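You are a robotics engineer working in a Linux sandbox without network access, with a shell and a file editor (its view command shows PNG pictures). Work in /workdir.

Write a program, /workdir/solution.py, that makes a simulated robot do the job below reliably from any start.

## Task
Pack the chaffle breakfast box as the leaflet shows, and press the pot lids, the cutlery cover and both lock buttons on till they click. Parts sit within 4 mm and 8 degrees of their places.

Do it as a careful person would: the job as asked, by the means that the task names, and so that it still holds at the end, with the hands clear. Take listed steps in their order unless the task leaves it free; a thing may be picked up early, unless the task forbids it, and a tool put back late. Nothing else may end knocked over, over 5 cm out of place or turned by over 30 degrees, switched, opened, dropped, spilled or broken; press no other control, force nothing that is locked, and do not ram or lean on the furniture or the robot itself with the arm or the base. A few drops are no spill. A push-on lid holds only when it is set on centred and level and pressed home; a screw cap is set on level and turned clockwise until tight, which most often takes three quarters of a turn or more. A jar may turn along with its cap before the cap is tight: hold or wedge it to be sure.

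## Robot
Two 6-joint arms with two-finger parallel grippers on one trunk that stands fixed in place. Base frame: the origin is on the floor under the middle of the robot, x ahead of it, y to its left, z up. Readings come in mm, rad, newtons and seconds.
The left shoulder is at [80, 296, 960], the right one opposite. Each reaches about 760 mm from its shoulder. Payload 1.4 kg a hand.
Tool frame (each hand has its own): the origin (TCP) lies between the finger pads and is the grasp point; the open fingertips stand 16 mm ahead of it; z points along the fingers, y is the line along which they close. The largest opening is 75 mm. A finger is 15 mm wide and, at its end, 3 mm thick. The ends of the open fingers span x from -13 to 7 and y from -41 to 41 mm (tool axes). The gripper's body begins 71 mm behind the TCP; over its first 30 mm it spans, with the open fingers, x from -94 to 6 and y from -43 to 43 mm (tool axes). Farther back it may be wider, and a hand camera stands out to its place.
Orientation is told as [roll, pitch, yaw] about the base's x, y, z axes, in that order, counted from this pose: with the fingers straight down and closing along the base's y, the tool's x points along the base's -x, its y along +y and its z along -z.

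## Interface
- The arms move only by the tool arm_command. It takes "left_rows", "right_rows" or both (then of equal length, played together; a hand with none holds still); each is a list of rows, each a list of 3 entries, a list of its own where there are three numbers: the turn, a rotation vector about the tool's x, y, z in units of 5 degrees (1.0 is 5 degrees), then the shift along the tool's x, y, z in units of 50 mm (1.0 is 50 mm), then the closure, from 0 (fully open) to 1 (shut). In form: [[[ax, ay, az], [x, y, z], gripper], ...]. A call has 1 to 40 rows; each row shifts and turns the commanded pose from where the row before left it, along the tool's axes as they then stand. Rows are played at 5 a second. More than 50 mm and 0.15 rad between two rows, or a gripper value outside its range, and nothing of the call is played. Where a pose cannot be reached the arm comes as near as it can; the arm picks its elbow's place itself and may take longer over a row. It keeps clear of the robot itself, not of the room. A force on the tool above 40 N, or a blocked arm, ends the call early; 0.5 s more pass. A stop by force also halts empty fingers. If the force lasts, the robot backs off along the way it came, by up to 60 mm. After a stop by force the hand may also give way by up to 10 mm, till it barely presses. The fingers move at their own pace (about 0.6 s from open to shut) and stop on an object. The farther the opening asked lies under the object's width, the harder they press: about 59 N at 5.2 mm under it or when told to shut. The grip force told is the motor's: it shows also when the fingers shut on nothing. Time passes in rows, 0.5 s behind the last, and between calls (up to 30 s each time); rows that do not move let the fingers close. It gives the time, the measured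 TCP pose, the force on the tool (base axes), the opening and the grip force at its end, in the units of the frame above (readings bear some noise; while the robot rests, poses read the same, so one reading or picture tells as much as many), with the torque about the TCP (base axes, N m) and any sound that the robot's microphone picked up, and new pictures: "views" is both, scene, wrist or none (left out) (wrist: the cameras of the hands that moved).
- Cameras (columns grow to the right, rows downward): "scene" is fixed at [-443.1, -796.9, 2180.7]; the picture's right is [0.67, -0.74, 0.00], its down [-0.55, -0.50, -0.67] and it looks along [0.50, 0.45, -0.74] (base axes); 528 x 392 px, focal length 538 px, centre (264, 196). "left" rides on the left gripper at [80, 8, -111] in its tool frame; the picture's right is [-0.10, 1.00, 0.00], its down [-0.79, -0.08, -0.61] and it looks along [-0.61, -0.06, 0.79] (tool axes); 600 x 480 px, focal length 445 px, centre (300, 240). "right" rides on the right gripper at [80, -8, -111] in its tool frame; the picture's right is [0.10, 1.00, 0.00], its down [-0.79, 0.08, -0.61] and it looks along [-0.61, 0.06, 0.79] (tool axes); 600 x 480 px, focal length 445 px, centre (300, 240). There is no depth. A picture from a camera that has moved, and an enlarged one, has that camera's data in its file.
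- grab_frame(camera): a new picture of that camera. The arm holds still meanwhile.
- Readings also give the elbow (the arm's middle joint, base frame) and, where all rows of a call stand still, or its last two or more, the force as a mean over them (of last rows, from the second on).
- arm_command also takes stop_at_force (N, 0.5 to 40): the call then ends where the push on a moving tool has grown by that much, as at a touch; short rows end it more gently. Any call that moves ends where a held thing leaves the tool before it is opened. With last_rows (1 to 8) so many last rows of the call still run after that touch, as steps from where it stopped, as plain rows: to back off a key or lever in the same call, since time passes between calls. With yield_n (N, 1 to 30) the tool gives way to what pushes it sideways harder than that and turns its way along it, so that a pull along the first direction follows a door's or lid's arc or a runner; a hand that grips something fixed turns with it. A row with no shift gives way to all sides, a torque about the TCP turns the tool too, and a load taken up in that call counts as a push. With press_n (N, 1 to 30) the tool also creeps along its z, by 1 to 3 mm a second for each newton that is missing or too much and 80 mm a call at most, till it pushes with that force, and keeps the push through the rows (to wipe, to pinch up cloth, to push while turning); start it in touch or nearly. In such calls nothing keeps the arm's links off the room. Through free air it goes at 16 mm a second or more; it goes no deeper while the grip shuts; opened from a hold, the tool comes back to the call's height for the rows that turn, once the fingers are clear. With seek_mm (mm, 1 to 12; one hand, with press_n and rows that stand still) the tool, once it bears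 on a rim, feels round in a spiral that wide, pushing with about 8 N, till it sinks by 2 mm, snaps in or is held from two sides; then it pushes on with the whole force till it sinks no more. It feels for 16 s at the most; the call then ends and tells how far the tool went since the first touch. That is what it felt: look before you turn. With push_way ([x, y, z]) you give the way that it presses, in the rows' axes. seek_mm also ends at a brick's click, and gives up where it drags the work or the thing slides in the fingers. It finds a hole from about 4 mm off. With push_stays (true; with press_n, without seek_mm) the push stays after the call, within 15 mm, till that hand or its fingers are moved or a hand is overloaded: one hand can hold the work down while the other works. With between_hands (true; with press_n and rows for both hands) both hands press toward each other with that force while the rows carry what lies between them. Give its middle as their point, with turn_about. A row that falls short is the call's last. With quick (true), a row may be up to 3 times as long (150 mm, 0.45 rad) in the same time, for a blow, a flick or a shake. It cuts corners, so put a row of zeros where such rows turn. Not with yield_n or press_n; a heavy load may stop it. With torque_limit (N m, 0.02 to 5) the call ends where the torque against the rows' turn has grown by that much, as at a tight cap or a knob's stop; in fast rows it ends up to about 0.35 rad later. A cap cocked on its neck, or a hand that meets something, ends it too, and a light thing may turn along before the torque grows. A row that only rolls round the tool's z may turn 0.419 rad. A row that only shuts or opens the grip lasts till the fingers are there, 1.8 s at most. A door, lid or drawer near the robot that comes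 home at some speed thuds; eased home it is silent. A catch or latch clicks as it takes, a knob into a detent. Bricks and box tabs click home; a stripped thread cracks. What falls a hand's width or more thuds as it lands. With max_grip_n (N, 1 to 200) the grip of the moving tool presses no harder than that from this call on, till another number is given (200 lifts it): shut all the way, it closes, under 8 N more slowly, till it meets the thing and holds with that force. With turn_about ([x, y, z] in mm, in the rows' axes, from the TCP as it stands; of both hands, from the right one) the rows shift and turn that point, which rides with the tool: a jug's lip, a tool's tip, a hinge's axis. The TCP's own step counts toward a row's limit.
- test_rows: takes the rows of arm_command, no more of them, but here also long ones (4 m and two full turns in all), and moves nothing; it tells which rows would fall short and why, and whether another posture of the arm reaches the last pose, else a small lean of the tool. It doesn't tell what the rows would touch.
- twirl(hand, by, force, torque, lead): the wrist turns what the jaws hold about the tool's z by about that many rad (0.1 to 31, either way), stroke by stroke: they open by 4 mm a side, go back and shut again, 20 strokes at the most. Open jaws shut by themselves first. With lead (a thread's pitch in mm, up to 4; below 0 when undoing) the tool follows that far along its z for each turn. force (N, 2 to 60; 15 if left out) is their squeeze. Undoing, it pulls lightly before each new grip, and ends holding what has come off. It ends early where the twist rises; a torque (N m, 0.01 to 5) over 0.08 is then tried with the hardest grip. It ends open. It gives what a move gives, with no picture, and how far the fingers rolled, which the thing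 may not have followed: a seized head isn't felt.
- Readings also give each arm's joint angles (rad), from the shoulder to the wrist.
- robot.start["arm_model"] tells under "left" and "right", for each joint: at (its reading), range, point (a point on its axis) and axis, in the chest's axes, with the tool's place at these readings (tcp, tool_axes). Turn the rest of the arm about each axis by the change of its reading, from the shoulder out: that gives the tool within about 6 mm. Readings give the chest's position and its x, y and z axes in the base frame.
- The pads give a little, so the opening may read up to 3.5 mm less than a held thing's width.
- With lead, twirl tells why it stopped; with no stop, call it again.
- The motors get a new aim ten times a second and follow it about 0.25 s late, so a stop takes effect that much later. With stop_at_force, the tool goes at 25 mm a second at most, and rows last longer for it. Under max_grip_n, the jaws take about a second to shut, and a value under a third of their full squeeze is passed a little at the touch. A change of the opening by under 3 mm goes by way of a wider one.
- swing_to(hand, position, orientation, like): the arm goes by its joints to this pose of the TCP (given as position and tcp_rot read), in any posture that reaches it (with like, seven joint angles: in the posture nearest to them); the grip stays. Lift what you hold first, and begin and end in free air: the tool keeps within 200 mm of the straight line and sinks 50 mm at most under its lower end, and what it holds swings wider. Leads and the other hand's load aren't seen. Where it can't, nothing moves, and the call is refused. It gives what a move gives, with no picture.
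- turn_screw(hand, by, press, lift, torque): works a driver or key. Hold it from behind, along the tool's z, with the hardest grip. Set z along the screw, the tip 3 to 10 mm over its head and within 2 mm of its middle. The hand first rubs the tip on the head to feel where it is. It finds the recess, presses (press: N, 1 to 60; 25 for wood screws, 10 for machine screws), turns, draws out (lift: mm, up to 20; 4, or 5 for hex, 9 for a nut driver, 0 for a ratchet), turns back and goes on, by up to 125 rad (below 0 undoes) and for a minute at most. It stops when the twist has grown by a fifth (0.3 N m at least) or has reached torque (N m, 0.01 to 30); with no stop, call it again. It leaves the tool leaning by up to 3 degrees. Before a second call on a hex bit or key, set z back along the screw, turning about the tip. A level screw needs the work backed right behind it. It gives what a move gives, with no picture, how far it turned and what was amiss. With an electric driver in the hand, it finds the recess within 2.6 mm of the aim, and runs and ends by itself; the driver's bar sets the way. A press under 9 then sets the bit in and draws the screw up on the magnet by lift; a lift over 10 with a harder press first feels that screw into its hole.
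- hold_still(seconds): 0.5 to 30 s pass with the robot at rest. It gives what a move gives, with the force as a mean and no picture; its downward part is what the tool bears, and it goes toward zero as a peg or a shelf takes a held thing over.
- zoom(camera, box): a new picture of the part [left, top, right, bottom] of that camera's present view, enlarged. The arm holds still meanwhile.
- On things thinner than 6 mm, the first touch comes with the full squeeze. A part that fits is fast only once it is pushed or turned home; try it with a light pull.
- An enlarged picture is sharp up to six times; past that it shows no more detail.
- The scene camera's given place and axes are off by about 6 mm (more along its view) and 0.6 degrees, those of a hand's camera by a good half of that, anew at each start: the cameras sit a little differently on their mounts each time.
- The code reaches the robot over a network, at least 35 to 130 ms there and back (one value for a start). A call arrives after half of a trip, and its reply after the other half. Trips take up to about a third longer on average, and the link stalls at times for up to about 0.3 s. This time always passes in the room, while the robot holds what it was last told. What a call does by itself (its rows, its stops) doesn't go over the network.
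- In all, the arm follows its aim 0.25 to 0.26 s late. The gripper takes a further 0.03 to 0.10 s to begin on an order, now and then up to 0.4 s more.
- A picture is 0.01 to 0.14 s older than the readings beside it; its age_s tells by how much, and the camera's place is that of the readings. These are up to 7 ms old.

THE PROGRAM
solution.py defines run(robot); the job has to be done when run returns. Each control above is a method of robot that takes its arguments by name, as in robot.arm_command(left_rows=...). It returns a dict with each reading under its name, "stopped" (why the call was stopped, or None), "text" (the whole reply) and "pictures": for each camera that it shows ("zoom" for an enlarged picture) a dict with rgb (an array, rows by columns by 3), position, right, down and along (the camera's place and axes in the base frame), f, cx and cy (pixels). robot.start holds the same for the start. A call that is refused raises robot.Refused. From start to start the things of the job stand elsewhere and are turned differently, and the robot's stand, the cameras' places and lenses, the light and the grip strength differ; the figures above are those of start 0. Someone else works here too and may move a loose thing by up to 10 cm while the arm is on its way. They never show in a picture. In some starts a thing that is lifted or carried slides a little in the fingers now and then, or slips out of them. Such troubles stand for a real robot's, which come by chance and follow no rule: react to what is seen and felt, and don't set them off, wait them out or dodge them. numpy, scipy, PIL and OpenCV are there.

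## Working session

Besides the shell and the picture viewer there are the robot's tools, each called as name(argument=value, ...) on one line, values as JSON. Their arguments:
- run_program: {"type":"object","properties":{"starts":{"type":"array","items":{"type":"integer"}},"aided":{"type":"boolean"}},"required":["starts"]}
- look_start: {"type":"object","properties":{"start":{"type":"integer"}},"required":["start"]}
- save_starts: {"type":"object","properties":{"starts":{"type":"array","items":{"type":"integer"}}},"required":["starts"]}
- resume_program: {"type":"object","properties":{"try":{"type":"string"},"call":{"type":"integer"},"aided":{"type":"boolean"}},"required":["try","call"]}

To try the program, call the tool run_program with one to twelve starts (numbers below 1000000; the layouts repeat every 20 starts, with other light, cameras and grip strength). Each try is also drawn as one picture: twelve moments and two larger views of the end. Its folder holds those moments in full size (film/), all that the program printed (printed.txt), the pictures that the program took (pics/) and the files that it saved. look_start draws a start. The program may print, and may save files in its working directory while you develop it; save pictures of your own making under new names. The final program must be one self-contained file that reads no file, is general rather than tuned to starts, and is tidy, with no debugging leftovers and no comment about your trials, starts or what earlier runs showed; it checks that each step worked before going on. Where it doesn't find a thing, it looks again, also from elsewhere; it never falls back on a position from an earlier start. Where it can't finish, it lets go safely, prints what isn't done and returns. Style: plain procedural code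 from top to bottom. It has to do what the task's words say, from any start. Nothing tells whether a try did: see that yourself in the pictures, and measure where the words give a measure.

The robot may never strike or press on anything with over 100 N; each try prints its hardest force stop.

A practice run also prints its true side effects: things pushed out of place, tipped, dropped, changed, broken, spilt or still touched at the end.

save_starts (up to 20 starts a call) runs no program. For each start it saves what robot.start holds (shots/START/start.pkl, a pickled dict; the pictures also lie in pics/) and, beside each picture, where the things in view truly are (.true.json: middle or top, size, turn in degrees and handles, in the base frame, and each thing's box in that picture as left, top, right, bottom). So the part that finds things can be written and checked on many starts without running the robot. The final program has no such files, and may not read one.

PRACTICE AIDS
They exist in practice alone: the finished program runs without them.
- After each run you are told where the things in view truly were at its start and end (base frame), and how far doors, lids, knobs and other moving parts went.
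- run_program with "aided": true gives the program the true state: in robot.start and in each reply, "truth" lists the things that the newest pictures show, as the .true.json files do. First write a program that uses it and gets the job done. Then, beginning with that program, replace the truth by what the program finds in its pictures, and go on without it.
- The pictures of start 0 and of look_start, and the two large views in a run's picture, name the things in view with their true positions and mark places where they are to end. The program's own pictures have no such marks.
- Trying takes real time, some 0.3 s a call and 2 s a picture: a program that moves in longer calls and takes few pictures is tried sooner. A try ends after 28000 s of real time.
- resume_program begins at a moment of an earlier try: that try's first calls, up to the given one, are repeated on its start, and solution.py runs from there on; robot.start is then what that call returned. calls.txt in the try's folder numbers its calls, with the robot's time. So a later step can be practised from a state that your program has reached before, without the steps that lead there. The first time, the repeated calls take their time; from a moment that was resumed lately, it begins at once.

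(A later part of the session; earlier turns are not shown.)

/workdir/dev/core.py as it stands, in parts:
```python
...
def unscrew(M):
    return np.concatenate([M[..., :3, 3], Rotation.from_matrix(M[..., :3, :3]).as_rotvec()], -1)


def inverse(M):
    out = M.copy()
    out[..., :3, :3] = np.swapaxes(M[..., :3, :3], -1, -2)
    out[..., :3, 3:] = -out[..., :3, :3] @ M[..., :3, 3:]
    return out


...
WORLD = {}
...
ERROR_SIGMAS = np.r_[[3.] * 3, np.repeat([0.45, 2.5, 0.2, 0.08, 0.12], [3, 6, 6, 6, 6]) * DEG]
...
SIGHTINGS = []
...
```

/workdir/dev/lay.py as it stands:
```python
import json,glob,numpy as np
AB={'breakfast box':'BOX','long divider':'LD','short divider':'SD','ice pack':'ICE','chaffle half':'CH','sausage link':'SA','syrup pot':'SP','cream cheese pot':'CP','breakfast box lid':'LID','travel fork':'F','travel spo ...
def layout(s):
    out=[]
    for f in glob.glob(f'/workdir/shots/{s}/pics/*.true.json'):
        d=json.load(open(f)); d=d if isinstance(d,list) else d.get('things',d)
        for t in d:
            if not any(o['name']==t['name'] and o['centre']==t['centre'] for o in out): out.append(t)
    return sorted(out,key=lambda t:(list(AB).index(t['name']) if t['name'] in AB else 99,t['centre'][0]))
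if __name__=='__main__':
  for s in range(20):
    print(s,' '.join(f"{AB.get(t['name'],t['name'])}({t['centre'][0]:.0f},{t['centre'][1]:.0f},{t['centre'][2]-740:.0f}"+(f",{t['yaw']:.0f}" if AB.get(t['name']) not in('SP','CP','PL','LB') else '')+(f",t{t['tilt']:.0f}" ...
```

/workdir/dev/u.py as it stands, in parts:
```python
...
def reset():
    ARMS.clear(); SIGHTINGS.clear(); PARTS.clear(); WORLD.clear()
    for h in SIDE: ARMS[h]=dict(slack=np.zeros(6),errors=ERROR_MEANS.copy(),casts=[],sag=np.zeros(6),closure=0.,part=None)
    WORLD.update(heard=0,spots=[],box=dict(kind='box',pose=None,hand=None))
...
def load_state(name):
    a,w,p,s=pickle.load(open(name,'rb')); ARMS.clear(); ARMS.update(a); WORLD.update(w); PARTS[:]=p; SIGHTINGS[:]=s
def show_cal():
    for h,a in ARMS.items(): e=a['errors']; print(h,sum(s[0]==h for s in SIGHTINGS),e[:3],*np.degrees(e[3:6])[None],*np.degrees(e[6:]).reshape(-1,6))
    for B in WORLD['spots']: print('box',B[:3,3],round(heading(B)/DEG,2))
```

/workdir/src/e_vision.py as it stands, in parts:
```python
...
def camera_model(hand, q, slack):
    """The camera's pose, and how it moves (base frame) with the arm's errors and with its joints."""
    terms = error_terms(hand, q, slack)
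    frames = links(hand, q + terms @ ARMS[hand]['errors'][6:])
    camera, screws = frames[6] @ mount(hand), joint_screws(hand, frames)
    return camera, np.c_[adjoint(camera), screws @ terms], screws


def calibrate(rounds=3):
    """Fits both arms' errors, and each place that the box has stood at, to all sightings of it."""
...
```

```bash
cd /workdir; cat src/e_vision.py dev/u.py dev/build.py dev/mont.py
```

```text
# ---------------------------------------------------------------- seeing

def colour_tables():
    a, b, light = np.meshgrid((np.arange(192) - 96) / 48, (np.arange(192) - 120) / 48, 3 + np.arange(16) / 6, indexing='ij')
    hue, strength = (np.arctan2(-b, a) / DEG + 60) % 360 - 60, np.hypot(a, b)

    def within(v, low, high, soft):
        return np.clip(np.minimum(v - low, high - v) / soft + 0.5, 0, 1)
    return {name: (within(hue, h0, h1, 5) * within(np.log(strength + 0.05), np.log(max(s0 + 0.05, 1e-3)), np.log(s1 + 0.05), 0.2)
                   * within(light, l0, 9, 0.3)).astype(np.float32).ravel() for name, (h0, h1, s0, s1, l0) in COLOURS.items()}


COLOUR_TABLES = colour_tables()


def make_view(hand, picture):
    """A picture with its camera's pose, its colour codes and what of the robot stands in it."""
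    arm = ARMS[hand]
    rgb = picture['rgb'].astype(np.float32)
    logs = np.log(cv2.GaussianBlur(rgb, (0, 0), 0.9) + 10)
    a, b, light = logs[..., 0] - logs[..., 1], logs[..., 2] - logs[..., 1], logs @ np.float32([0.33, 0.34, 0.33])
    cast, chroma = np.array([-0.1, 0.09]), np.stack([a, b], -1)[::4, ::4][abs(light[::4, ::4] - 4.8) < 0.4]
    for _ in range(6):
        table = chroma[norm(chroma - cast) < 0.07]
        cast = table.mean(0) if len(table) > 50 else cast
    if len(table) > 2000 and len(arm['casts']) < 25:
        arm['casts'].append(cast)
    cast = np.median(arm['casts'] or [cast], 0)
    i, j, k = (np.clip(v + 0.5, 0, n - 1).astype(np.int32) for v, n in
               (((a - cast[0]) * 48 + 96, 192), ((b - cast[1]) * 48 + 120, 192), ((light - 3) * 6, 16)))
    view = dict(hand=hand, soft=cv2.GaussianBlur(np.sqrt(rgb + 4) * 8, (0, 0), 0.7), codes=(i * 192 + j) * 16 + k, maps={},
                f=picture['f'], centre=np.array([picture['cx'], picture['cy']]) - 0.5,
                states={h: (a['q'].copy(), a['slack'].copy(), a['opening']) for h, a in ARMS.items()})
    return pose_view(view)


def pose_view(view):
    """Sets a view's pose, and the robot in it, by the present calibration."""
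    view['robot'] = []
    for hand, (q, slack, opening) in view['states'].items():
        frames = links(hand, q + error_terms(hand, q, slack) @ ARMS[hand]['errors'][6:])
        view['robot'] += arm_solids(hand, frames, opening, hand != view['hand'])
        if hand == view['hand']:
            view['pose'] = frames[6] @ mount(hand)
    return view


def take(hand):
    return make_view(hand, read(WORLD['robot'].grab_frame(camera=hand))['pictures'][hand])


def colour_map(view, colour):
    return COLOUR_TABLES[colour][view['codes']]


def pixels(view, points):
    """Where points in the camera's frame appear."""
    return points[..., :2] / np.maximum(points[..., 2:], 1) * view['f'] + view['centre']


def paint(view, solids):
    """The mask of the pixels that solids cover."""
    mask = np.zeros(view['codes'].shape, np.uint8)
    back = inverse(view['pose'])
    for _, corners in solids:
        X = apply(back, corners)
        ahead, behind = X[X[:, 2] >= 20], X[X[:, 2] < 20]
        if len(ahead):
            t = (ahead[:, None, 2:] - 20) / (ahead[:, None, 2:] - behind[:, 2:])
            X = np.vstack([ahead, (ahead[:, None] + t * (behind - ahead[:, None])).reshape(-1, 3)])
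            cv2.fillConvexPoly(mask, cv2.convexHull(pixels(view, X).round().astype(np.int32)), 1)
    return mask


def solids_of(parts):
    return [s for p in parts for s in moved(p['pose'], KINDS[p['kind']]['solids'])]


def outline(view, pose, shape, blockers, spacing=5):
    """Visible points of a part's outlines: place on the part, normal in the picture, radius, colour."""
    M = inverse(view['pose']) @ pose
    found = []
    for corners, r, colour in shape['outlines']:
        X = apply(M, corners)
        if X[:, 2].min() < 15:
            continue
        u = pixels(view, X)
        start = cv2.convexHull(u.astype(np.float32), returnPoints=False)[:, 0]
        end = np.roll(start, -1)
        side = u[end] - u[start]
        length = norm(side) + 1e-9
        done = np.r_[0, np.cumsum(length)]
        s = np.arange(spacing / 2, done[-1], spacing)
        k = np.searchsorted(done, s) - 1
        t, near, far = (s - done[k]) / length[k], X[start[k], 2], X[end[k], 2]
        t = t * near / (t * near + (1 - t) * far)
        found.append(np.c_[corners[start[k]] + t[:, None] * (corners[end[k]] - corners[start[k]]),
                           side[k, 1] / length[k], -side[k, 0] / length[k], np.full(len(s), r),
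                           np.full(len(s), list(COLOURS).index(colour) if colour else -1)])
    points = np.vstack(found + [np.zeros((0, 7))])
    X = apply(M, points[:, :3])
    X[:, :2] += points[:, 3:5] * points[:, 5:6]
    inside = (abs(pixels(view, X) - [299.5, 239.5]) < [295, 235]).all(1)
    points, X, eye = points[inside], apply(view['pose'], X[inside]), view['pose'][:3, 3]
    return points[~hidden(X, eye, moved(pose, shape['solids']) + view['robot'] + blockers)]


def linearised(view, pose, points):
    """Where outline points appear, and how they move along their normals when the part moves."""
    M = inverse(view['pose']) @ pose
    X, n = apply(M, points[:, :3]), points[:, 3:5]
    w = X[:, :2] / X[:, 2:]
    across = (w * n).sum(1)
    swell = points[:, 5] * view['f'] * np.sqrt((1 + (w * w).sum(1)) * (1 + across ** 2)) / norm(X)
    g = (np.c_[n, -across] * view['f'] / X[:, 2:]) @ M[:3, :3]
    return pixels(view, X) + n * swell[:, None], np.c_[g, np.cross(points[:, :3], g)]


def edges(view, u, points, reach):
    """The way from each point to the likeliest edge along its normal (px), and its weight."""
    n, t = points[:, 3:5], np.arange(-reach - 3, reach + 4)
    line = (u[:, None] + t[:, None] * n[:, None]).astype(np.float32)
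    aside = (1.5 * n[:, None, ::-1] * [-1, 1]).astype(np.float32)
    profile = sum(cv2.remap(view['soft'], line + k * aside, None, cv2.INTER_LINEAR, borderMode=cv2.BORDER_REPLICATE)
                  for k in (-1, 0, 1)) / 3
    slope = norm(profile[:, 3:-1] - profile[:, 1:-3]) / 2
    g = slope[:, 1:-1]
    score = np.where((g >= slope[:, :-2]) & (g > slope[:, 2:]), np.minimum(g, 8 + 0.1 * g), 0)
    codes = view['codes'][np.clip(line[..., 1] + 0.5, 0, 479).astype(int), np.clip(line[..., 0] + 0.5, 0, 599).astype(int)]
    belongs = np.ones(g.shape)
    for index in np.unique(points[points[:, 6] >= 0, 6]):
        these = points[:, 6] == index
        p = COLOUR_TABLES[list(COLOURS)[int(index)]][codes[these]]
        inner = np.max([p[:, :-6], p[:, 1:-5], p[:, 2:-4]], 0)
        belongs[these] = 0.1 + 0.9 * inner * (1 - 0.3 * (p[:, 5:-1] + p[:, 6:]))
    score = score * belongs * np.exp(-(t[3:-3] / reach) ** 2)
    k, i = score.argmax(1), np.arange(len(u))
    before, peak, after = slope[i, k], slope[i, k + 1], slope[i, k + 2]
    way = t[k + 3] + np.clip(0.5 * (before - after) / (before - 2 * peak + after - 1e-9), -0.5, 0.5)
    return way, np.clip((peak - 1) / 3, 0, 1) * (score[i, k] > 0) * np.minimum(1, 2.5 * belongs[i, k])


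def track(shape, pose, views, prior, reaches=(8, 5, 3, 2, 2), blockers=(), centre=None):
    """Fits a part's outlines to the edges in the views. The prior holds it near the centre pose.

    Returns the pose, the information that the pictures give about it, the share of the outline that
    lies on edges, and the number of points that were to be seen.
    """
    centre = pose if centre is None else centre
    information, support, count, sets = np.zeros((6, 6)), 0., 0, []
    for turn, reach in enumerate(reaches):
        if turn % 3 == 0:
            sets = [(view, outline(view, pose, shape, list(blockers))) for view in views]
            sets = [(view, points) for view, points in sets if len(points) > 3]
        if not sets:
            return pose, np.zeros((6, 6)), 0., 0
        rows = []
        for view, points in sets:
            u, J = linearised(view, pose, points)
            rows.append(np.c_[J, np.transpose(edges(view, u, points, reach))])
        rows = np.vstack(rows)
        J, way, weight = rows[:, :6], rows[:, 6], rows[:, 7]
        offset, step = unscrew(inverse(centre) @ pose), np.zeros(6)
        for width in (0.7, 0.35, 0.25, 0.25):
            w = weight / (1 + ((way - J @ step) / (reach * width)) ** 2) / (0.45 * reach) ** 2
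            information = J.T @ (J * w[:, None])
            step = np.linalg.solve(information + prior, J.T @ (w * way) - prior @ offset)
        pose = pose @ screw(step)
        support, count = (weight * (abs(way - J @ step) < 1)).mean(), len(way)
    return pose, information, support, count


COMPASS = np.float32([np.cos(np.arange(20) * np.pi / 10), np.sin(np.arange(20) * np.pi / 10)])


def overlap(view, maps, shape, poses):
    """How well a part at each pose fills a patch of its colour and ends where that ends."""
    colour, seen = maps
    X = apply(inverse(view['pose']) @ poses, shape['hull'])
    u = pixels(view, X).astype(np.float32)
    each = np.arange(len(u))[:, None]
    corners = u[each, (u @ COMPASS).argmax(1)]
    sides = np.roll(corners, -1, 1) - corners
    length = norm(sides) + 1e-6
    done = np.cumsum(length, 1)
    s = (np.arange(28, dtype=np.float32) + 0.5) / 28 * done[:, -1:]
    k = (done[:, None] < s[..., None]).sum(2)
    along = sides[each, k] / length[each, k, None]
    rim = corners[each, k] + along * (s - done[each, k] + length[each, k])[..., None]
    middle, out = rim.mean(1, keepdims=True), along[..., ::-1] * np.float32([1, -1])
    total = 0.
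    for scale, margin, gain in ((0.3, 0, 0.25), (0.65, 0, 0.35), (0.92, 0, 0.4), (1.03, 2.5, -0.35), (1.14, 4, -0.25)):
        p = middle + (rim - middle) * scale + out * margin + 1.5
        at = np.clip(p[..., 1], 0, 481).astype(int), np.clip(p[..., 0], 0, 601).astype(int)
        total = total + gain * (seen[at] * (colour[at] - (0.3 if gain > 0 else 0))).mean(1)
    return np.where(X[..., 2].min(1) > 30, total, 0)


def hunting_maps(view, shape, blockers=()):
    colour = sum(colour_map(view, name) for name in (shape['colour'],) + shape.get('also', ()))
    seen = 1 - paint(view, view['robot'] + list(blockers))
    return np.pad(np.minimum(colour, 1), 1), np.pad(seen, 1)


def hunt(shape, poses, views, maps, spread, rounds=6, keep=12):
    """Improves candidate poses by trial; the columns of spread are the moves that are tried."""
    scores = np.zeros(0)
    for turn in range(rounds + 1):
        scores = sum(overlap(view, m, shape, poses) for view, m in zip(views, maps))
        best = np.argsort(-scores)[:keep]
        if turn == rounds:
            return poses[best], scores[best]
        moves = RANDOM.normal(size=(len(best), 20, spread.shape[1])) @ spread.T * 0.65 ** turn
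        moves[:, 0] = 0
        poses = (poses[best, None] @ screw(moves.reshape(-1, 6)).reshape(len(best), 20, 4, 4)).reshape(-1, 4, 4)


def on_plane(view, u, z):
    """The points at height z that pixels show."""
    rays = np.c_[(np.reshape(u, (-1, 2)) - view['centre']) / view['f'], np.ones(np.size(u) // 2)] @ view['pose'][:3, :3].T
    eye = view['pose'][:3, 3]
    return eye + rays * ((z - eye[2]) / np.minimum(rays[:, 2], -0.05))[:, None]


# ---------------------------------------------------------------- calibrating on the box

ERROR_SIGMAS = np.r_[[3.] * 3, np.repeat([0.45, 2.5, 0.2, 0.08, 0.12], [3, 6, 6, 6, 6]) * DEG]
ERROR_SIGMAS[13:15] = 0.04 * DEG, 0.1 * DEG
ERROR_MEANS = np.r_[np.zeros(18), -BACKLASH * [1, 0, 0, 0, 1, 1], np.zeros(6)]
SIGHTINGS = []


def camera_model(hand, q, slack):
    """The camera's pose, and how it moves (base frame) with the arm's errors and with its joints."""
    terms = error_terms(hand, q, slack)
    frames = links(hand, q + terms @ ARMS[hand]['errors'][6:])
    camera, screws = frames[6] @ mount(hand), joint_screws(hand, frames)
    return camera, np.c_[adjoint(camera), screws @ terms], screws


def calibrate(rounds=3):
    """Fits both arms' errors, and each place that the box has stood at, to all sightings of it."""
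    spots = WORLD['spots']
    n = len(ERROR_SIGMAS)
    for _ in range(rounds):
        H = np.zeros((2 * n + 6 * len(spots),) * 2)
        g = np.zeros(len(H))
        for k, arm in enumerate(ARMS.values()):
            H[k * n:k * n + n, k * n:k * n + n] = np.diag(ERROR_SIGMAS ** -2)
            g[k * n:k * n + n] = (ERROR_MEANS - arm['errors']) / ERROR_SIGMAS ** 2
        for k, spot in enumerate(spots):
            at, flat = slice(2 * n + 6 * k, 2 * n + 6 * k + 6), weights(300, 300, 0.5, 0.05, 0.05, 90)
            H[at, at] = flat
            g[at] = flat @ unscrew(inverse(spot) @ shift(*spot[:2, 3], TABLE) @ about(2, heading(spot)))
        for hand, q, slack, k, seen, spread in SIGHTINGS:
            camera, by_errors, by_joints = camera_model(hand, q, slack)
            local = adjoint(inverse(spots[k]))
            miss = unscrew(inverse(spots[k]) @ camera @ seen)
            J = np.zeros((6, len(H)))
            first = list(ARMS).index(hand) * n
            J[:, first:first + n], J[:, 2 * n + 6 * k:2 * n + 6 * k + 6] = -local @ by_errors, np.eye(6)
            W = np.linalg.inv(spread + (local @ by_joints) @ (local @ by_joints).T * (0.05 * DEG) ** 2)
            W = W / (1 + miss @ W @ miss / 20)
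            H, g = H + J.T @ W @ J, g + J.T @ W @ miss
        step = np.linalg.solve(H, g)
        for k, arm in enumerate(ARMS.values()):
            arm['errors'] = arm['errors'] + step[k * n:k * n + n]
        spots[:] = [spot @ screw(v) for spot, v in zip(spots, step[2 * n:].reshape(-1, 6))]
    WORLD['box']['pose'] = spots[-1]


def note_sighting(view, pose, information):
    spread = 3 * np.linalg.inv(information + weights(30, 30, 30, 10, 10, 10)) + np.linalg.inv(weights(0.2, 0.2, 0.3, 0.1, 0.1, 0.05))
    q, slack, _ = view['states'][view['hand']]
    SIGHTINGS.append((view['hand'], q, slack, len(WORLD['spots']) - 1, inverse(view['pose']) @ pose, spread))


def search_box(view, near=None, blockers=()):
    """Looks for the box in one view whose pose may be some degrees off; returns the best fit."""
    shape = KINDS['box']
    maps = hunting_maps(view, {**shape, 'also': ('orange', 'pale blue')})
    if near is None:
        rows, columns = np.nonzero(cv2.erode(maps[0] * maps[1], np.ones((9, 9)))[::4, ::4] > 0.5)
        if len(rows) < 30:
            return None
        k = RANDOM.integers(len(rows), size=2500)
        x, y, _ = on_plane(view, np.c_[columns[k], rows[k]] * 4., TABLE + 30).T
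        poses = shift(x, y, TABLE) @ about(2, RANDOM.uniform(0, np.pi, len(k)))
    else:
        poses = near @ screw(RANDOM.normal(size=(500, 6)) * [22, 22, 5, 0.02, 0.02, 0.08])
    order = np.argsort(-overlap(view, maps, shape, poses))[:150]
    poses, fits = poses[order], []
    for _ in range(5 if near is None else 2):
        if not len(poses):
            break
        alike = (norm(poses[:, :2, 3] - poses[0, :2, 3]) < 45) & (abs(np.sin(heading(poses) - heading(poses[0]))) < 0.4)
        pose = hunt(shape, poses[alike], [view], [maps], np.diag([12, 12, 8, 0.035, 0.035, 0.08]), keep=8)[0][0]
        poses = poses[~alike]
        coarse = {**shape, 'outlines': shape['outlines'][:1]}
        pose = track(coarse, pose, [view], weights(30, 30, 15, 3, 3, 8), (18, 14, 10, 8, 6, 4), blockers)[0]
        for flip in (0, np.pi) if near is None else (0,):
            fits.append(track(shape, pose @ about(2, flip), [view], weights(10, 10, 10, 2, 2, 3), (7, 5, 4, 3, 2, 2), blockers))
        if max(fit[2] * (fit[3] > 200) for fit in fits) > 0.65:
            break
    return max(fits, key=lambda fit: fit[2] * min(fit[3], 300))

import os; os.environ['OMP_NUM_THREADS']='1'; os.environ['OPENBLAS_NUM_THREADS']='1'
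import core
from core import *
import pickle,time
from mont import mont
cv2.setNumThreads(1)
np.set_printoptions(precision=2, suppress=True, linewidth=200)
def reset():
    ARMS.clear(); SIGHTINGS.clear(); PARTS.clear(); WORLD.clear()
    for h in SIDE: ARMS[h]=dict(slack=np.zeros(6),errors=ERROR_MEANS.copy(),casts=[],sag=np.zeros(6),closure=0.,part=None)
    WORLD.update(heard=0,spots=[],box=dict(kind='box',pose=None,hand=None))
def rgb_of(view): return view['rgb'] if 'rgb' in view else np.clip((view['soft']/8)**2-4,0,255).astype(np.uint8)
def draw(view,items,s=1.,im=None,blockers=()):
    if im is None: im=cv2.resize(rgb_of(view),None,fx=s,fy=s,interpolation=cv2.INTER_CUBIC)
    for shape,pose,*col in items:
        P=outline(view,pose,shape,list(blockers),3)
        for p in linearised(view,pose,P)[0]: cv2.circle(im,tuple(int(round(a)) for a in ((p+.5)*s-.5)*16),10,col[0] if col else (255,0,255),-1,cv2.LINE_AA,4)
    return im
LOG=[]
def record(keep=True):
    """log every picture (png) with arm states and truth"""
    orig=core.make_view; oread=core.read
    def rd(reply):
        if 'truth' in reply: WORLD['truth']=reply['truth']
        WORLD['t']=reply.get('t',WORLD.get('t'))
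        return oread(reply)
    def mv(hand,pic):
        v=orig(hand,pic); v['n']=len(LOG)
        e=dict(hand=hand,f=pic['f'],cx=pic['cx'],cy=pic['cy'],png=cv2.imencode('.png',pic['rgb'],[cv2.IMWRITE_PNG_COMPRESSION,1])[1],states=v['states'],truth=WORLD.get('truth'),tag=WORLD.get('tag'),t=WORLD.get('t'))
        LOG.append(None)
        with open('views.pkl','ab') as f: pickle.dump(e,f)
        return v
    core.make_view=mv; core.read=rd
def entries(d):
    out=[]
    with open(d+'/views.pkl','rb') as f:
        while True:
            try: out.append(pickle.load(f))
            except EOFError: return out
def view_of(e):
    for h,(q,sl,o) in e['states'].items(): ARMS[h].update(q=q,slack=sl,opening=o)
    rgb=cv2.imdecode(e['png'],1); v=core.make_view(e['hand'],dict(rgb=rgb,f=e['f'],cx=e['cx'],cy=e['cy'])); v['rgb']=rgb
    return v
def save_state(name='state.pkl'):
    pickle.dump((ARMS,{k:v for k,v in WORLD.items() if k!='robot'},PARTS,SIGHTINGS),open(name,'wb'))
def load_state(name):
    a,w,p,s=pickle.load(open(name,'rb')); ARMS.clear(); ARMS.update(a); WORLD.update(w); PARTS[:]=p; SIGHTINGS[:]=s
def show_cal():
    for h,a in ARMS.items(): e=a['errors']; print(h,sum(s[0]==h for s in SIGHTINGS),e[:3],*np.degrees(e[3:6])[None],*np.degrees(e[6:]).reshape(-1,6))
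    for B in WORLD['spots']: print('box',B[:3,3],round(heading(B)/DEG,2))
import glob
src=''.join(open(f).read() for f in sorted(glob.glob('/workdir/src/[a-z]_*.py')))
open('/workdir/dev/core.py','w').write(src.rstrip()+'\n')
import sys,glob
from PIL import Image, ImageDraw
def mont(files,out,cols=3,rot=True,scale=1.0):
    ims=[Image.open(f).convert('RGB') if isinstance(f,str) else Image.fromarray(f) for f in files]
    if rot: ims=[i.rotate(180) if i.size!=(528,392) else i for i in ims]
    ims=[i.resize((int(i.width*scale),int(i.height*scale)),Image.LANCZOS) for i in ims]
    w=max(i.width for i in ims); h=max(i.height for i in ims)
    W=Image.new('RGB',(w*min(cols,len(ims)),h*((len(ims)+cols-1)//cols)))
    for k,i in enumerate(ims):
        W.paste(i,((k%cols)*w,(k//cols)*h))
        ImageDraw.Draw(W).text(((k%cols)*w+3,(k//cols)*h+3),files[k].split('/')[-1] if isinstance(files[k],str) else str(k),fill=(255,0,255))
    W.save(out)
if __name__=='__main__':
    d=sys.argv[1]; cols=int(sys.argv[2]); sc=float(sys.argv[3])
    fs=[]
    for n in sys.argv[4:]: fs+=sorted(glob.glob(f'{d}/{n}*.png')+glob.glob(f'{d}/{n}*.jpg'))
    mont(fs,'/tmp/m.png',cols,scale=sc)
```

View /workdir/start0/pics/000_scene.png

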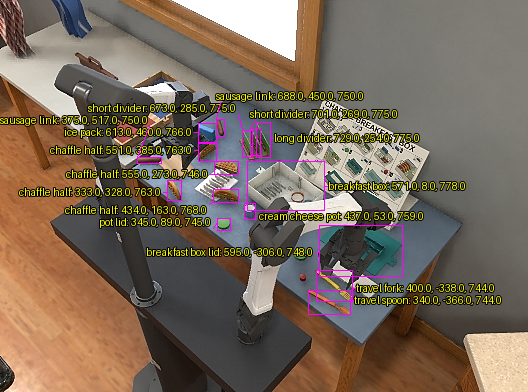

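```bash
cd /workdir; python3 dev/build.py; python3 dev/lay.py | head -80
```

```text
0 BOX(571,8,38,-94) LD(729,254,35,-118) SD(673,285,35,-118) SD(701,269,35,-118) ICE(613,460,26,-78) CH(333,328,23,76) CH(434,163,28,118,t7) CH(551,385,23,-179) CH(555,273,6,-71,t90) SA(375,517,10,-45) SA(688,450,10,55) CP(437,53,19) LID(595,-306,8,-89) F(400,-338,4,-94) S(340,-366,4,-82) PL(345,89,5)
1 BOX(579,3,38,-91) LD(660,260,35,-90) SD(596,260,35,-90) SD(628,260,35,-90) ICE(743,340,26,-177) CH(328,200,23,-65) CH(547,210,23,82) CH(758,228,23,85) SA(332,74,10,-87) SA(604,529,10,-179) SP(387,93,19) CP(340,-95,19) LID(591,-303,8,-90) F(384,-381,4,-89) S(339,-430,4,87) PL(443,-3,5)
2 BOX(563,-110,38,-90) LD(745,158,35,-79) SD(682,146,35,-79) SD(713,152,35,-79) ICE(675,291,26,119) CH(328,308,23,79) CH(332,146,23,100) CH(401,253,29,-141,t9) CH(753,307,23,61) SA(485,367,19,43) SA(506,239,10,178) SP(431,16,19) CP(387,-48,19) LID(598,-400,8,-90) F(370,-448,4,-118) S(383,-189,4,9)
3 BOX(556,-47,38,-89) LD(636,182,35,-103) SD(574,197,35,-103) SD(605,190,35,-103) ICE(790,367,26,100) CH(361,357,29,173,t7) CH(364,101,23,10) CH(403,443,23,-21) CH(499,343,23,91) SA(343,296,10,-7) SA(545,420,10,101) SP(362,-127,19) CP(370,42,19) LID(598,-350,8,-90) F(398,-430,4,-94) S(331,-376,4,-92)
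4 BOX(558,10,38,-90) LD(660,260,35,-90) SD(596,260,35,-90) SD(628,260,35,-90) ICE(808,367,26,-125) CH(395,144,28,68,t6) CH(492,500,23,20) CH(524,374,23,72) CH(751,248,23,-61) SA(341,378,10,39) SA(628,472,10,172) SP(343,257,19) CP(325,-85,19) LID(598,-300,8,-90) F(399,-410,4,-170) S(348,-263,4,-80)
5 BOX(584,-93,38,-84) LD(708,158,35,-91) SD(644,159,35,-91) SD(676,158,35,-91) ICE(606,343,26,87) CH(317,174,23,-92) CH(422,209,9,-29,t97) CH(534,355,23,128) CH(579,121,23,120) SA(340,320,10,34) SA(690,373,10,-33) SP(400,-28,19) CP(401,-87,19) LID(595,-403,8,-89) F(394,-466,4,-83) S(333,-470,4,103)
6 BOX(578,1,38,-85) LD(670,250,35,-84) SD(607,243,35,-84) SD(638,247,35,-84) ICE(601,481,26,-43) CH(357,311,23,7) CH(392,153,23,178) CH(523,460,23,105) CH(778,141,23,77) SA(529,351,10,-52) SP(423,74,19) CP(352,4,19) LID(598,-300,8,-90) F(313,-379,4,-85) S(379,-323,4,-99) PL(405,-183,5)
7 BOX(564,-3,38,-88) LD(631,238,35,-65) SD(573,211,35,-65) SD(602,225,35,-65) ICE(716,284,26,117) CH(333,170,23,-95) CH(346,308,23,-109) CH(466,391,32,110) CH(529,431,23,-82) SA(692,484,10,-10) SP(407,12,19) CP(462,-184,19) LID(598,-300,8,-90) F(389,-342,4,-90) S(326,-350,4,-93) PL(353,-212,5)
8 BOX(553,3,38,-87) LD(653,276,35,-84) SD(589,269,35,-84) SD(621,272,35,-84) ICE(775,154,26,62) CH(332,158,23,86) CH(465,251,30,-101) CH(485,393,32,136) CH(775,309,23,61) SA(349,470,10,88) SA(359,337,10,90) SP(414,-23,19) CP(335,-33,19) LID(598,-300,8,-90) F(322,-370,4,-86) S(386,-310,4,-84)
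9 BOX(521,-342,38,-89) LD(659,-118,35,-113) SD(600,-93,35,-113) SD(630,-106,35,-113) ICE(564,21,26,-165) CH(289,-204,23,109) CH(445,144,23,156) CH(523,-132,23,106) CH(665,96,23,49) SA(359,81,19,80) SA(473,12,10,114,t144) SP(359,-381,19) CP(282,26,19) LID(544,-680,8,-92) F(349,-684,4,-88) S(303,-700,4,-90)
10 BOX(573,-96,38,-95) LD(636,196,35,-102) SD(573,210,35,-102) SD(605,203,35,-102) ICE(784,276,26,-152) CH(414,327,32,-13) CH(438,141,30,-99) CH(719,86,23,131) SA(324,290,10,24) SA(533,365,10,-53) SP(433,-158,19) CP(391,-28,19) LID(598,-400,8,-90) F(396,-478,4,-89) S(353,-450,4,-90) PL(365,-177,5)
11 BOX(539,62,38,-95) LD(581,308,35,-90) SD(517,307,35,-90) SD(549,308,35,-90) ICE(679,436,26,-39) CH(273,133,23,72) CH(294,404,23,-56) CH(430,416,32,-78) CH(527,435,23,-120) SA(334,483,16,177,t9) SA(519,532,10,1) SP(282,247,19) CP(379,174,19) LID(549,-263,8,-90) F(362,-275,4,-90) S(400,-38,4,96)
12 BOX(557,116,38,-87) LD(662,366,35,-92) SD(598,368,35,-92) SD(630,367,35,-92) ICE(801,348,26,-72) CH(328,347,23,100) CH(356,458,23,-109) CH(427,187,23,82) CH(550,588,23,60) SA(430,463,19,-78) SA(522,473,10,-141) SP(361,220,19) CP(399,49,19) LID(597,-177,8,-91) F(391,-279,4,-90) S(348,-251,4,-85)
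13 BOX(536,-92,38,-94) LD(735,120,35,-102) SD(673,134,35,-102) SD(704,127,35,-102) ICE(677,285,26,178) CH(383,389,28,-88,t6) CH(421,160,30,-98) CH(485,151,30,-98) CH(566,296,23,139) SA(287,225,10,-90) SA(451,283,16,150,t10) SP(298,-20,19) CP(400,-40,19) LID(548,-400,8,-90) F(343,-384,4,-94) S(287,-374,4,-83)
14 BOX(586,-23,38,-91) LD(713,189,35,-105) SD(651,206,35,-105) SD(682,198,35,-105) ICE(536,412,26,-108) CH(333,405,23,-97) CH(419,255,14,-150,t92) CH(433,113,28,100,t6) CH(744,307,23,12) SA(337,177,10,124) SA(397,435,14,119,t8) SP(441,-3,19) CP(378,65,19) LID(599,-342,8,-87) F(403,-400,4,-90) S(348,-441,4,-99)
15 BOX(537,-53,38,-89) LD(581,204,35,-105) SD(551,213,35,-105) ICE(647,393,26,0) CH(282,148,23,-59) CH(532,362,23,-30) CH(654,61,23,-87) CH(725,204,23,148) SA(360,445,19,88) SA(423,368,19,-7) SP(313,-143,19) CP(406,-23,19) LID(548,-350,8,-90) F(339,-400,4,-92) S(282,-378,4,-97) PL(306,-241,5)
16 BOX(570,-109,38,-89) LD(682,179,35,-107) SD(621,198,35,-107) SD(651,189,35,-107) ICE(735,339,26,58) CH(341,348,23,33) CH(461,-10,23,-89) CH(541,174,23,98) CH(633,325,23,80) SA(379,273,15,23,t10) SA(540,297,10,-111,t72) SP(436,-113,19) CP(346,15,19) LID(598,-400,8,-90) F(398,-465,4,-89) S(342,-459,4,-101)
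17 BOX(532,-162,38,89) LD(614,127,35,-88) SD(550,125,35,-88) SD(582,126,35,-88) ICE(514,249,26,-177) CH(497,118,23,104) CH(630,296,23,-129) CH(651,6,23,-169) CH(785,160,23,-132) SA(417,357,10,-127) SA(518,335,10,-117) SP(280,231,19) CP(390,-7,19) LID(548,-450,8,-90) F(344,-500,4,-81) S(275,-473,4,83)
18 BOX(541,-83,38,-91) LD(620,165,35,-86) SD(557,161,35,-86) SD(589,163,35,-86) ICE(673,367,26,126) CH(298,282,23,104) CH(459,128,29,-134,t9) CH(632,283,23,6) CH(752,120,23,172) SA(387,379,17,-39,t12) SA(526,353,10,-117) SP(353,-294,19) CP(329,-149,19) LID(548,-400,8,-90) F(345,-483,4,-88) S(295,-501,4,-91)
19 BOX(552,-79,38,-96) LD(755,113,35,-77) SD(693,99,35,-77) SD(724,106,35,-77) ICE(704,275,26,-130) CH(356,198,29,42,t9) CH(438,410,23,-7) CH(552,195,23,108) CH(789,364,23,115) SA(364,335,16,-44,t13) SA(440,234,19,86) SP(375,-122,19) CP(378,-15,19) LID(590,-386,8,-89) F(393,-435,4,-90) S(348,-453,4,-95)
```

run_program(starts=[3,9,17], aided=true)

```text
start 3: the program ran to its end; ended at 104 s after 74 calls; force stops 0; side effects: none; picture: runs/009_start3/film.png
truly, at the start (base frame, mm): breakfast box middle [556.0, -47.0, 778.0], turned -89.0 degrees; long divider middle [636.0, 182.0, 775.0], turned -103.0 degrees; short divider middle [605.0, 190.0, 775.0], turned -103.0 degrees; short divider middle [574.0, 197.0, 775.0], turned -103.0 degrees; ice pack middle [790.0, 367.0, 766.0], turned 100.0 degrees; chaffle half middle [499.0, 343.0, 763.0], turned 91.0 degrees; chaffle half middle [364.0, 101.0, 763.0], turned 10.0 degrees; chaffle half middle [403.0, 443.0, 763.0], turned -21.0 degrees; chaffle half middle [361.0, 357.0, 769.0], turned 173.0 degrees; sausage link middle [343.0, 296.0, 750.0], turned -7.0 degrees; sausage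 link middle [545.0, 420.0, 750.0], turned 101.0 degrees; syrup pot middle [362.0, -127.0, 759.0], turned 49.0 degrees; cream cheese pot middle [370.0, 42.0, 759.0], turned 81.0 degrees; breakfast box lid middle [598.0, -350.0, 748.0], turned -90.0 degrees; travel fork middle [398.0, -430.0, 744.0], turned -94.0 degrees; travel spoon middle [331.0, -376.0, 744.0], turned -92.0 degrees
truly, at the end (base frame, mm): breakfast box middle [556.0, -47.0, 778.0], turned -89.0 degrees; long divider middle [636.0, 182.0, 775.0], turned -103.0 degrees; short divider middle [605.0, 190.0, 775.0], turned -103.0 degrees; short divider middle [574.0, 197.0, 775.0], turned -103.0 degrees; ice pack middle [790.0, 367.0, 766.0], turned 100.0 degrees; chaffle half middle [499.0, 343.0, 763.0], turned 91.0 degrees; chaffle half middle [364.0, 101.0, 763.0], turned 10.0 degrees; chaffle half middle [403.0, 443.0, 763.0], turned -21.0 degrees; chaffle half middle [361.0, 357.0, 769.0], turned 173.0 degrees; sausage link middle [343.0, 296.0, 750.0], turned -7.0 degrees; sausage link middle [545.0, 420.0, 750.0], turned 101.0 degrees; syrup pot middle [362.0, -127.0, 759.0], turned 49.0 degrees; cream cheese pot middle [370.0, 42.0, 759.0], turned 81.0 degrees; breakfast box lid middle [598.0, -350.0, 748.0], turned -90.0 degrees; travel fork middle [398.0, -430.0, 744.0], turned -94.0 degrees; travel spoon middle [331.0, -376.0, 744.0], turned -92.0 degrees
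found 1 8.3
cal 18 67.4
left 9 [ 2.7   2.79 -1.92] [-0.4  -0.02 -0.03] [ 2.15  0.35 -0.65 -0.71  2.33 -3.62] [0.   0.02 0.04 0.1  0.03 0.  ] [-0.03  0.    0.02 -0.03 -0.01 -0.05] [ 0.    0.   -0.   -0.   -0.09  0.  ]
right 9 [1.69 2.62 8.54] [-0.39 -0.1  -0.16] [-1.    0.71 -0.44  3.74  1.08  0.92] [ 0.   -0.01  0.02  0.01 -0.06  0.  ] [-0.04 -0.    0.08  0.03 -0.03 -0.07] [ 0.   -0.01 -0.   -0.    0.    0.  ]
box [551.47 -56.97 740.1 ] -90.33
survey 16 103.9 real 186.83286881446838 cpu 11.383375496

start 9: the program ran to its end; ended at 119 s after 78 calls; force stops 0; side effects: none; picture: runs/009_start9/film.png
truly, at the start (base frame, mm): breakfast box middle [521.0, -342.0, 778.0], turned -89.0 degrees; long divider middle [659.0, -118.0, 775.0], turned -113.0 degrees; short divider middle [630.0, -106.0, 775.0], turned -113.0 degrees; short divider middle [600.0, -93.0, 775.0], turned -113.0 degrees; ice pack middle [564.0, 21.0, 766.0], turned -165.0 degrees; chaffle half middle [289.0, -204.0, 763.0], turned 109.0 degrees; chaffle half middle [523.0, -132.0, 763.0], turned 106.0 degrees; chaffle half middle [665.0, 96.0, 763.0], turned 49.0 degrees; chaffle half middle [445.0, 144.0, 763.0], turned 156.0 degrees; sausage link middle [359.0, 81.0, 759.0], turned 80.0 degrees; sausage link middle [473.0, 12.0, 750.0], turned 114.0 degrees; syrup pot middle [359.0, -381.0, 759.0], turned -24.0 degrees; cream cheese pot middle [282.0, 26.0, 759.0], turned -179.0 degrees; breakfast box lid middle [544.0, -680.0, 748.0], turned -92.0 degrees; travel fork middle [349.0, -684.0, 744.0], turned -88.0 degrees; travel spoon middle [303.0, -700.0, 744.0], turned -90.0 degrees
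truly, at the end (base frame, mm): breakfast box middle [521.0, -342.0, 778.0], turned -89.0 degrees; long divider middle [659.0, -118.0, 775.0], turned -113.0 degrees; short divider middle [630.0, -106.0, 775.0], turned -113.0 degrees; ice pack middle [564.0, 21.0, 766.0], turned -165.0 degrees; chaffle half middle [289.0, -204.0, 763.0], turned 109.0 degrees; chaffle half middle [523.0, -132.0, 763.0], turned 106.0 degrees; chaffle half middle [665.0, 96.0, 763.0], turned 49.0 degrees; sausage link middle [359.0, 81.0, 759.0], turned 80.0 degrees; sausage link middle [473.0, 12.0, 750.0], turned 114.0 degrees; syrup pot middle [359.0, -381.0, 759.0], turned -24.0 degrees; cream cheese pot middle [282.0, 26.0, 759.0], turned -179.0 degrees; breakfast box lid middle [544.0, -680.0, 748.0], turned -92.0 degrees; travel fork middle [349.0, -684.0, 744.0], turned -88.0 degrees; travel spoon middle [303.0, -700.0, 744.0], turned -90.0 degrees; pot lid middle [369.0, -251.0, 745.0], turned -53.0 degrees; pot lid middle [368.0, -490.0, 745.0], turned 109.0 degrees
found 2 10.0
cal 19 71.5
left 9 [0.05 1.24 2.98] [-0.37  0.03  0.11] [ 0.4   1.04 -0.76  0.9   0.21 -2.17] [ 0.    0.01 -0.01  0.09 -0.02  0.  ] [-0.08 -0.01  0.05 -0.02 -0.09 -0.04] [ 0.    0.   -0.    0.    0.08  0.  ]
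right 9 [-1.84  1.19 -0.89] [-0.29 -0.08 -0.05] [ 0.05  0.11  0.05  1.11  0.78 -2.42] [ 0.   -0.    0.01 -0.05 -0.2   0.  ] [-0.08 -0.02 -0.   -0.04  0.04 -0.02] [ 0.   -0.03  0.    0.06 -0.03  0.  ]
box [ 515.43 -346.52  739.83] -89.93
survey 17 119.0 real 209.17205452919006 cpu 12.464287114

start 17: the program ran to its end; ended at 107 s after 76 calls; force stops 0; side effects: none; picture: runs/009_start17/film.png
truly, at the start (base frame, mm): breakfast box middle [532.0, -162.0, 778.0], turned 89.0 degrees; long divider middle [614.0, 127.0, 775.0], turned -88.0 degrees; short divider middle [582.0, 126.0, 775.0], turned -88.0 degrees; short divider middle [550.0, 125.0, 775.0], turned -88.0 degrees; ice pack middle [514.0, 249.0, 766.0], turned -177.0 degrees; chaffle half middle [497.0, 118.0, 763.0], turned 104.0 degrees; chaffle half middle [630.0, 296.0, 763.0], turned -129.0 degrees; chaffle half middle [785.0, 160.0, 763.0], turned -132.0 degrees; chaffle half middle [651.0, 6.0, 763.0], turned -169.0 degrees; sausage link middle [518.0, 335.0, 750.0], turned -117.0 degrees; sausage link middle [417.0, 357.0, 750.0], turned -127.0 degrees; syrup pot middle [280.0, 231.0, 759.0], turned -40.0 degrees; cream cheese pot middle [390.0, -7.0, 759.0], turned -96.0 degrees; breakfast box lid middle [548.0, -450.0, 748.0], turned -90.0 degrees; travel fork middle [344.0, -500.0, 744.0], turned -81.0 degrees; travel spoon middle [275.0, -473.0, 744.0], turned 83.0 degrees
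truly, at the end (base frame, mm): breakfast box middle [532.0, -162.0, 778.0], turned 89.0 degrees; long divider middle [614.0, 127.0, 775.0], turned -88.0 degrees; short divider middle [582.0, 126.0, 775.0], turned -88.0 degrees; short divider middle [550.0, 125.0, 775.0], turned -88.0 degrees; ice pack middle [514.0, 249.0, 766.0], turned -177.0 degrees; chaffle half middle [497.0, 118.0, 763.0], turned 104.0 degrees; chaffle half middle [630.0, 296.0, 763.0], turned -129.0 degrees; chaffle half middle [785.0, 160.0, 763.0], turned -132.0 degrees; chaffle half middle [651.0, 6.0, 763.0], turned -169.0 degrees; sausage link middle [518.0, 335.0, 750.0], turned -117.0 degrees; sausage link middle [417.0, 357.0, 750.0], turned -127.0 degrees; syrup pot middle [280.0, 231.0, 759.0], turned -40.0 degrees; cream cheese pot middle [390.0, -7.0, 759.0], turned -96.0 degrees; breakfast box lid middle [548.0, -450.0, 748.0], turned -90.0 degrees; travel fork middle [344.0, -500.0, 744.0], turned -81.0 degrees; travel spoon middle [275.0, -473.0, 744.0], turned 83.0 degrees
found 1 7.2
cal 18 68.4
left 9 [-2.26  2.51 -0.67] [-0.14  0.25  0.23] [-1.33  0.47  0.32  1.78 -0.36  2.58] [ 0.    0.01  0.03  0.14 -0.14 -0.  ] [-0.01  0.06 -0.01  0.01  0.01 -0.03] [ 0.    0.    0.    0.01  0.05 -0.  ]
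right 9 [-3.34 -1.66 -8.26] [-0.15 -0.12  0.06] [ 0.32  0.28 -0.46  0.56 -0.43 -1.6 ] [ 0.    0.03  0.02  0.19 -0.   -0.  ] [-0.13 -0.04  0.02 -0.04 -0.06  0.  ] [ 0.   -0.11 -0.    0.01  0.03 -0.  ]
box [ 531.39 -157.89  739.76] 89.6
survey 17 106.8 real 191.92320084571838 cpu 11.609686794
```

```bash
cd /workdir
cat > dev/t4.py <<'E'
from u import *
import sys
for d in sys.argv[1:]:
    reset(); load_state(d+'/state.pkl')
    import core
    core.ERROR_SIGMAS[2]=7
    calibrate(5); show_cal()
    spots=WORLD['spots']
    R=[]
    for hand,q,slack,k,seen,spread in SIGHTINGS:
        camera,_,_=camera_model(hand,q,slack)
        miss=unscrew(inverse(spots[k])@camera@seen)
        R.append(np.r_[miss[:3],np.degrees(miss[3:])])
        print(hand[0],np.degrees(q).round(),R[-1],np.sqrt(np.diag(spread))[:3])
    print(np.sqrt((np.array(R)**2).mean(0)))
E
cd dev; python3 t4.py ../runs/009_start3 ../runs/009_start17
```

```text
left 9 [ 2.71  2.85 -2.13] [-0.4  -0.02 -0.03] [ 2.06  0.34 -0.6  -0.73  2.33 -3.65] [0.   0.02 0.04 0.1  0.03 0.  ] [-0.03  0.    0.02 -0.03 -0.01 -0.05] [ 0.    0.   -0.   -0.   -0.09  0.  ]
right 9 [1.75 2.35 9.39] [-0.38 -0.1  -0.15] [-0.94  0.72 -0.55  3.8   1.07  0.9 ] [ 0.   -0.01  0.03  0.01 -0.05  0.  ] [-0.04  0.    0.08  0.01 -0.03 -0.07] [ 0.   -0.01 -0.   -0.    0.01  0.  ]
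box [551.88 -56.05 740.03] -90.27
r [13.  7. 80. 76. 70.  7.] [-1.08  0.62 -1.36  0.05  0.83  0.65] [0.42 0.6  0.78]
r [ 75.   3.  94.  79. 130.  55.] [-0.48  1.11 -1.3  -0.03  0.34  0.15] [0.29 0.92 0.64]
r [ 42. -15. 145.   8. 119. -62.] [-0.32  0.37  0.6  -0.    0.2  -0.05] [0.4  0.52 0.52]
r [  -8.   39.   41.   80.   62. -112.] [ 1.22  0.18  0.87  0.08 -0.12  0.09] [0.98 0.27 0.78]
r [ 34.  -2.  83.  81. 104. -24.] [ 0.4   0.49 -0.38 -0.01 -0.28 -0.09] [0.5  0.71 0.9 ]
r [ 38. -52. 139.  42.  87.  72.] [ 0.56  1.46 -0.22 -0.23  0.09  0.32] [0.33 1.01 0.7 ]
r [34. 21. 63. 79. 85. 75.] [ 0.6  -0.49 -0.15 -0.06 -0.09 -0.16] [0.26 0.42 0.59]
r [  8.  13. 105.  40.  63.  26.] [-0.38 -0.76 -0.03  0.   -0.18 -0.03] [0.28 0.35 0.42]
r [ -15.  -29.  130.   38.   60. -109.] [ 1.54 -1.36  1.43 -0.23 -0.15  0.03] [1.07 0.68 0.87]
l [ 67. -29. 132.  40. 114.  94.] [-0.19 -1.04  0.42 -0.36 -0.03 -0.07] [0.33 1.07 0.64]
l [ 52.  38.  53.  80. 113. -17.] [ 0.53  0.63 -0.14 -0.09 -0.2   0.01] [0.27 0.39 0.52]
l [ 28. -23. 136.  18.  94. -60.] [-0.36  0.82  0.08  0.02 -0.04  0.11] [0.76 0.58 0.68]
l [  -5.   46.   44.   82.   45. -104.] [ 1.25 -1.6  -0.33  0.06 -0.21 -0.25] [0.84 0.26 0.55]
l [ 26.  33.  69.  54.  84. -73.] [-0.55  1.11  0.64  0.24 -0.16  0.15] [0.33 0.23 0.41]
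l [ 12. -10. 128.  30.  55.  54.] [-0.51 -0.56 -0.27 -0.06  0.16 -0.08] [0.46 0.71 0.63]
l [ 56.  35.  46.  74. 102. 105.] [ 0.18 -0.53  0.91 -0.12 -0.17 -0.02] [0.31 0.81 0.92]
l [ 9. 26. 62. 83. 57. 13.] [ 0.5  -0.07 -0.26 -0.04 -0.03 -0.04] [0.58 0.49 0.74]
l [ 37.  22. 101.  29.  95.  53.] [ 0.53 -0.57 -0.42 -0.01 -0.12 -0.27] [0.24 0.37 0.37]
[0.73 0.87 0.7  0.14 0.26 0.21]
left 9 [-2.32  2.56 -0.67] [-0.13  0.24  0.23] [-1.29  0.45  0.33  1.8  -0.37  2.6 ] [ 0.    0.01  0.03  0.14 -0.15 -0.  ] [-0.01  0.06 -0.01  0.01  0.01 -0.03] [ 0.    0.    0.    0.01  0.05 -0.  ]
right 9 [-3.4  -1.46 -8.81] [-0.16 -0.11  0.07] [ 0.31  0.26 -0.36  0.52 -0.43 -1.59] [ 0.    0.03  0.02  0.17 -0.    0.  ] [-0.12 -0.04  0.02 -0.03 -0.06  0.  ] [ 0.   -0.11 -0.    0.01  0.02  0.  ]
box [ 530.96 -158.16  739.84] 89.58
r [13.  7. 81. 76. 70.  7.] [ 0.5  -0.12 -0.61  0.02 -0.18  0.  ] [0.27 0.43 0.55]
r [ 64. -17. 121.  54. 122.  94.] [-0.3  -0.82 -0.29  0.22 -0.08 -0.23] [0.35 1.57 0.96]
r [ 35. -24. 151.  16. 122. -56.] [ 0.38  0.6  -0.06 -0.02 -0.08  0.04] [0.32 0.51 0.49]
r [ -13.  -27.  143.   23.   69. -107.] [ 0.02 -0.11 -0.28  0.04 -0.1   0.16] [0.58 0.44 0.58]
r [ 12.  23.  72.  68.  95. -80.] [-0.45 -0.08  0.16 -0.26  0.2   0.08] [0.3  0.24 0.47]
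r [27. 44. 52. 80. 97. 64.] [ 0.22  0.6   0.25  0.04 -0.04  0.09] [0.24 0.27 0.4 ]
r [ 26. -26. 112.  71.  96.   8.] [-0.03 -0.69 -0.35  0.1  -0.14  0.03] [0.33 0.8  0.69]
r [ -5. -21. 141.  33.  65.  39.] [-0.23 -0.45 -0.29  0.13 -0.11  0.2 ] [0.29 0.59 0.45]
r [ 61. -42. 131.  69. 135. -20.] [ 0.06 -0.07  0.58  0.08  0.01 -0.16] [0.44 0.96 0.81]
l [ 75.  41.  50.  71. 118.  71.] [ 0.86 -0.36  1.23  0.65 -0.11  0.2 ] [0.28 0.85 0.56]
l [ 31.   5. 123.   8.  58.  59.] [-1.03 -0.16  0.68  0.    0.12 -0.15] [0.49 0.64 0.59]
l [ 45.  11. 100.  30. 102. -74.] [ 0.45 -0.75 -0.28  0.14  0.23  0.15] [0.51 0.31 0.56]
l [  11.   30.   71.   52.   50. -114.] [-1.34  0.57 -1.6  -0.24  0.44 -0.21] [0.84 0.27 0.61]
l [35. 31. 55. 75. 70.  3.] [-1.18  1.19 -0.53  0.13  0.35 -0.35] [0.54 0.48 0.72]
l [ 57.  -9. 104.  49. 110.  15.] [ 0.87 -0.14  0.6   0.29 -0.04  0.19] [0.74 1.01 0.84]
l [ 68.  31.  66.  69. 122. -29.] [-2.61  1.47  1.69  0.47  0.21 -0.2 ] [0.39 0.53 0.63]
l [ 42.  34.  50.  68.  95. -53.] [-0.45  0.27 -0.05  0.09  0.38 -0.02] [0.45 0.29 0.58]
l [ 5. 20. 90. 65. 46. -4.] [ 1.42  0.59 -1.72 -0.14 -0.04 -0.03] [1.07 0.63 0.78]
[0.94 0.63 0.82 0.24 0.2  0.16]
```

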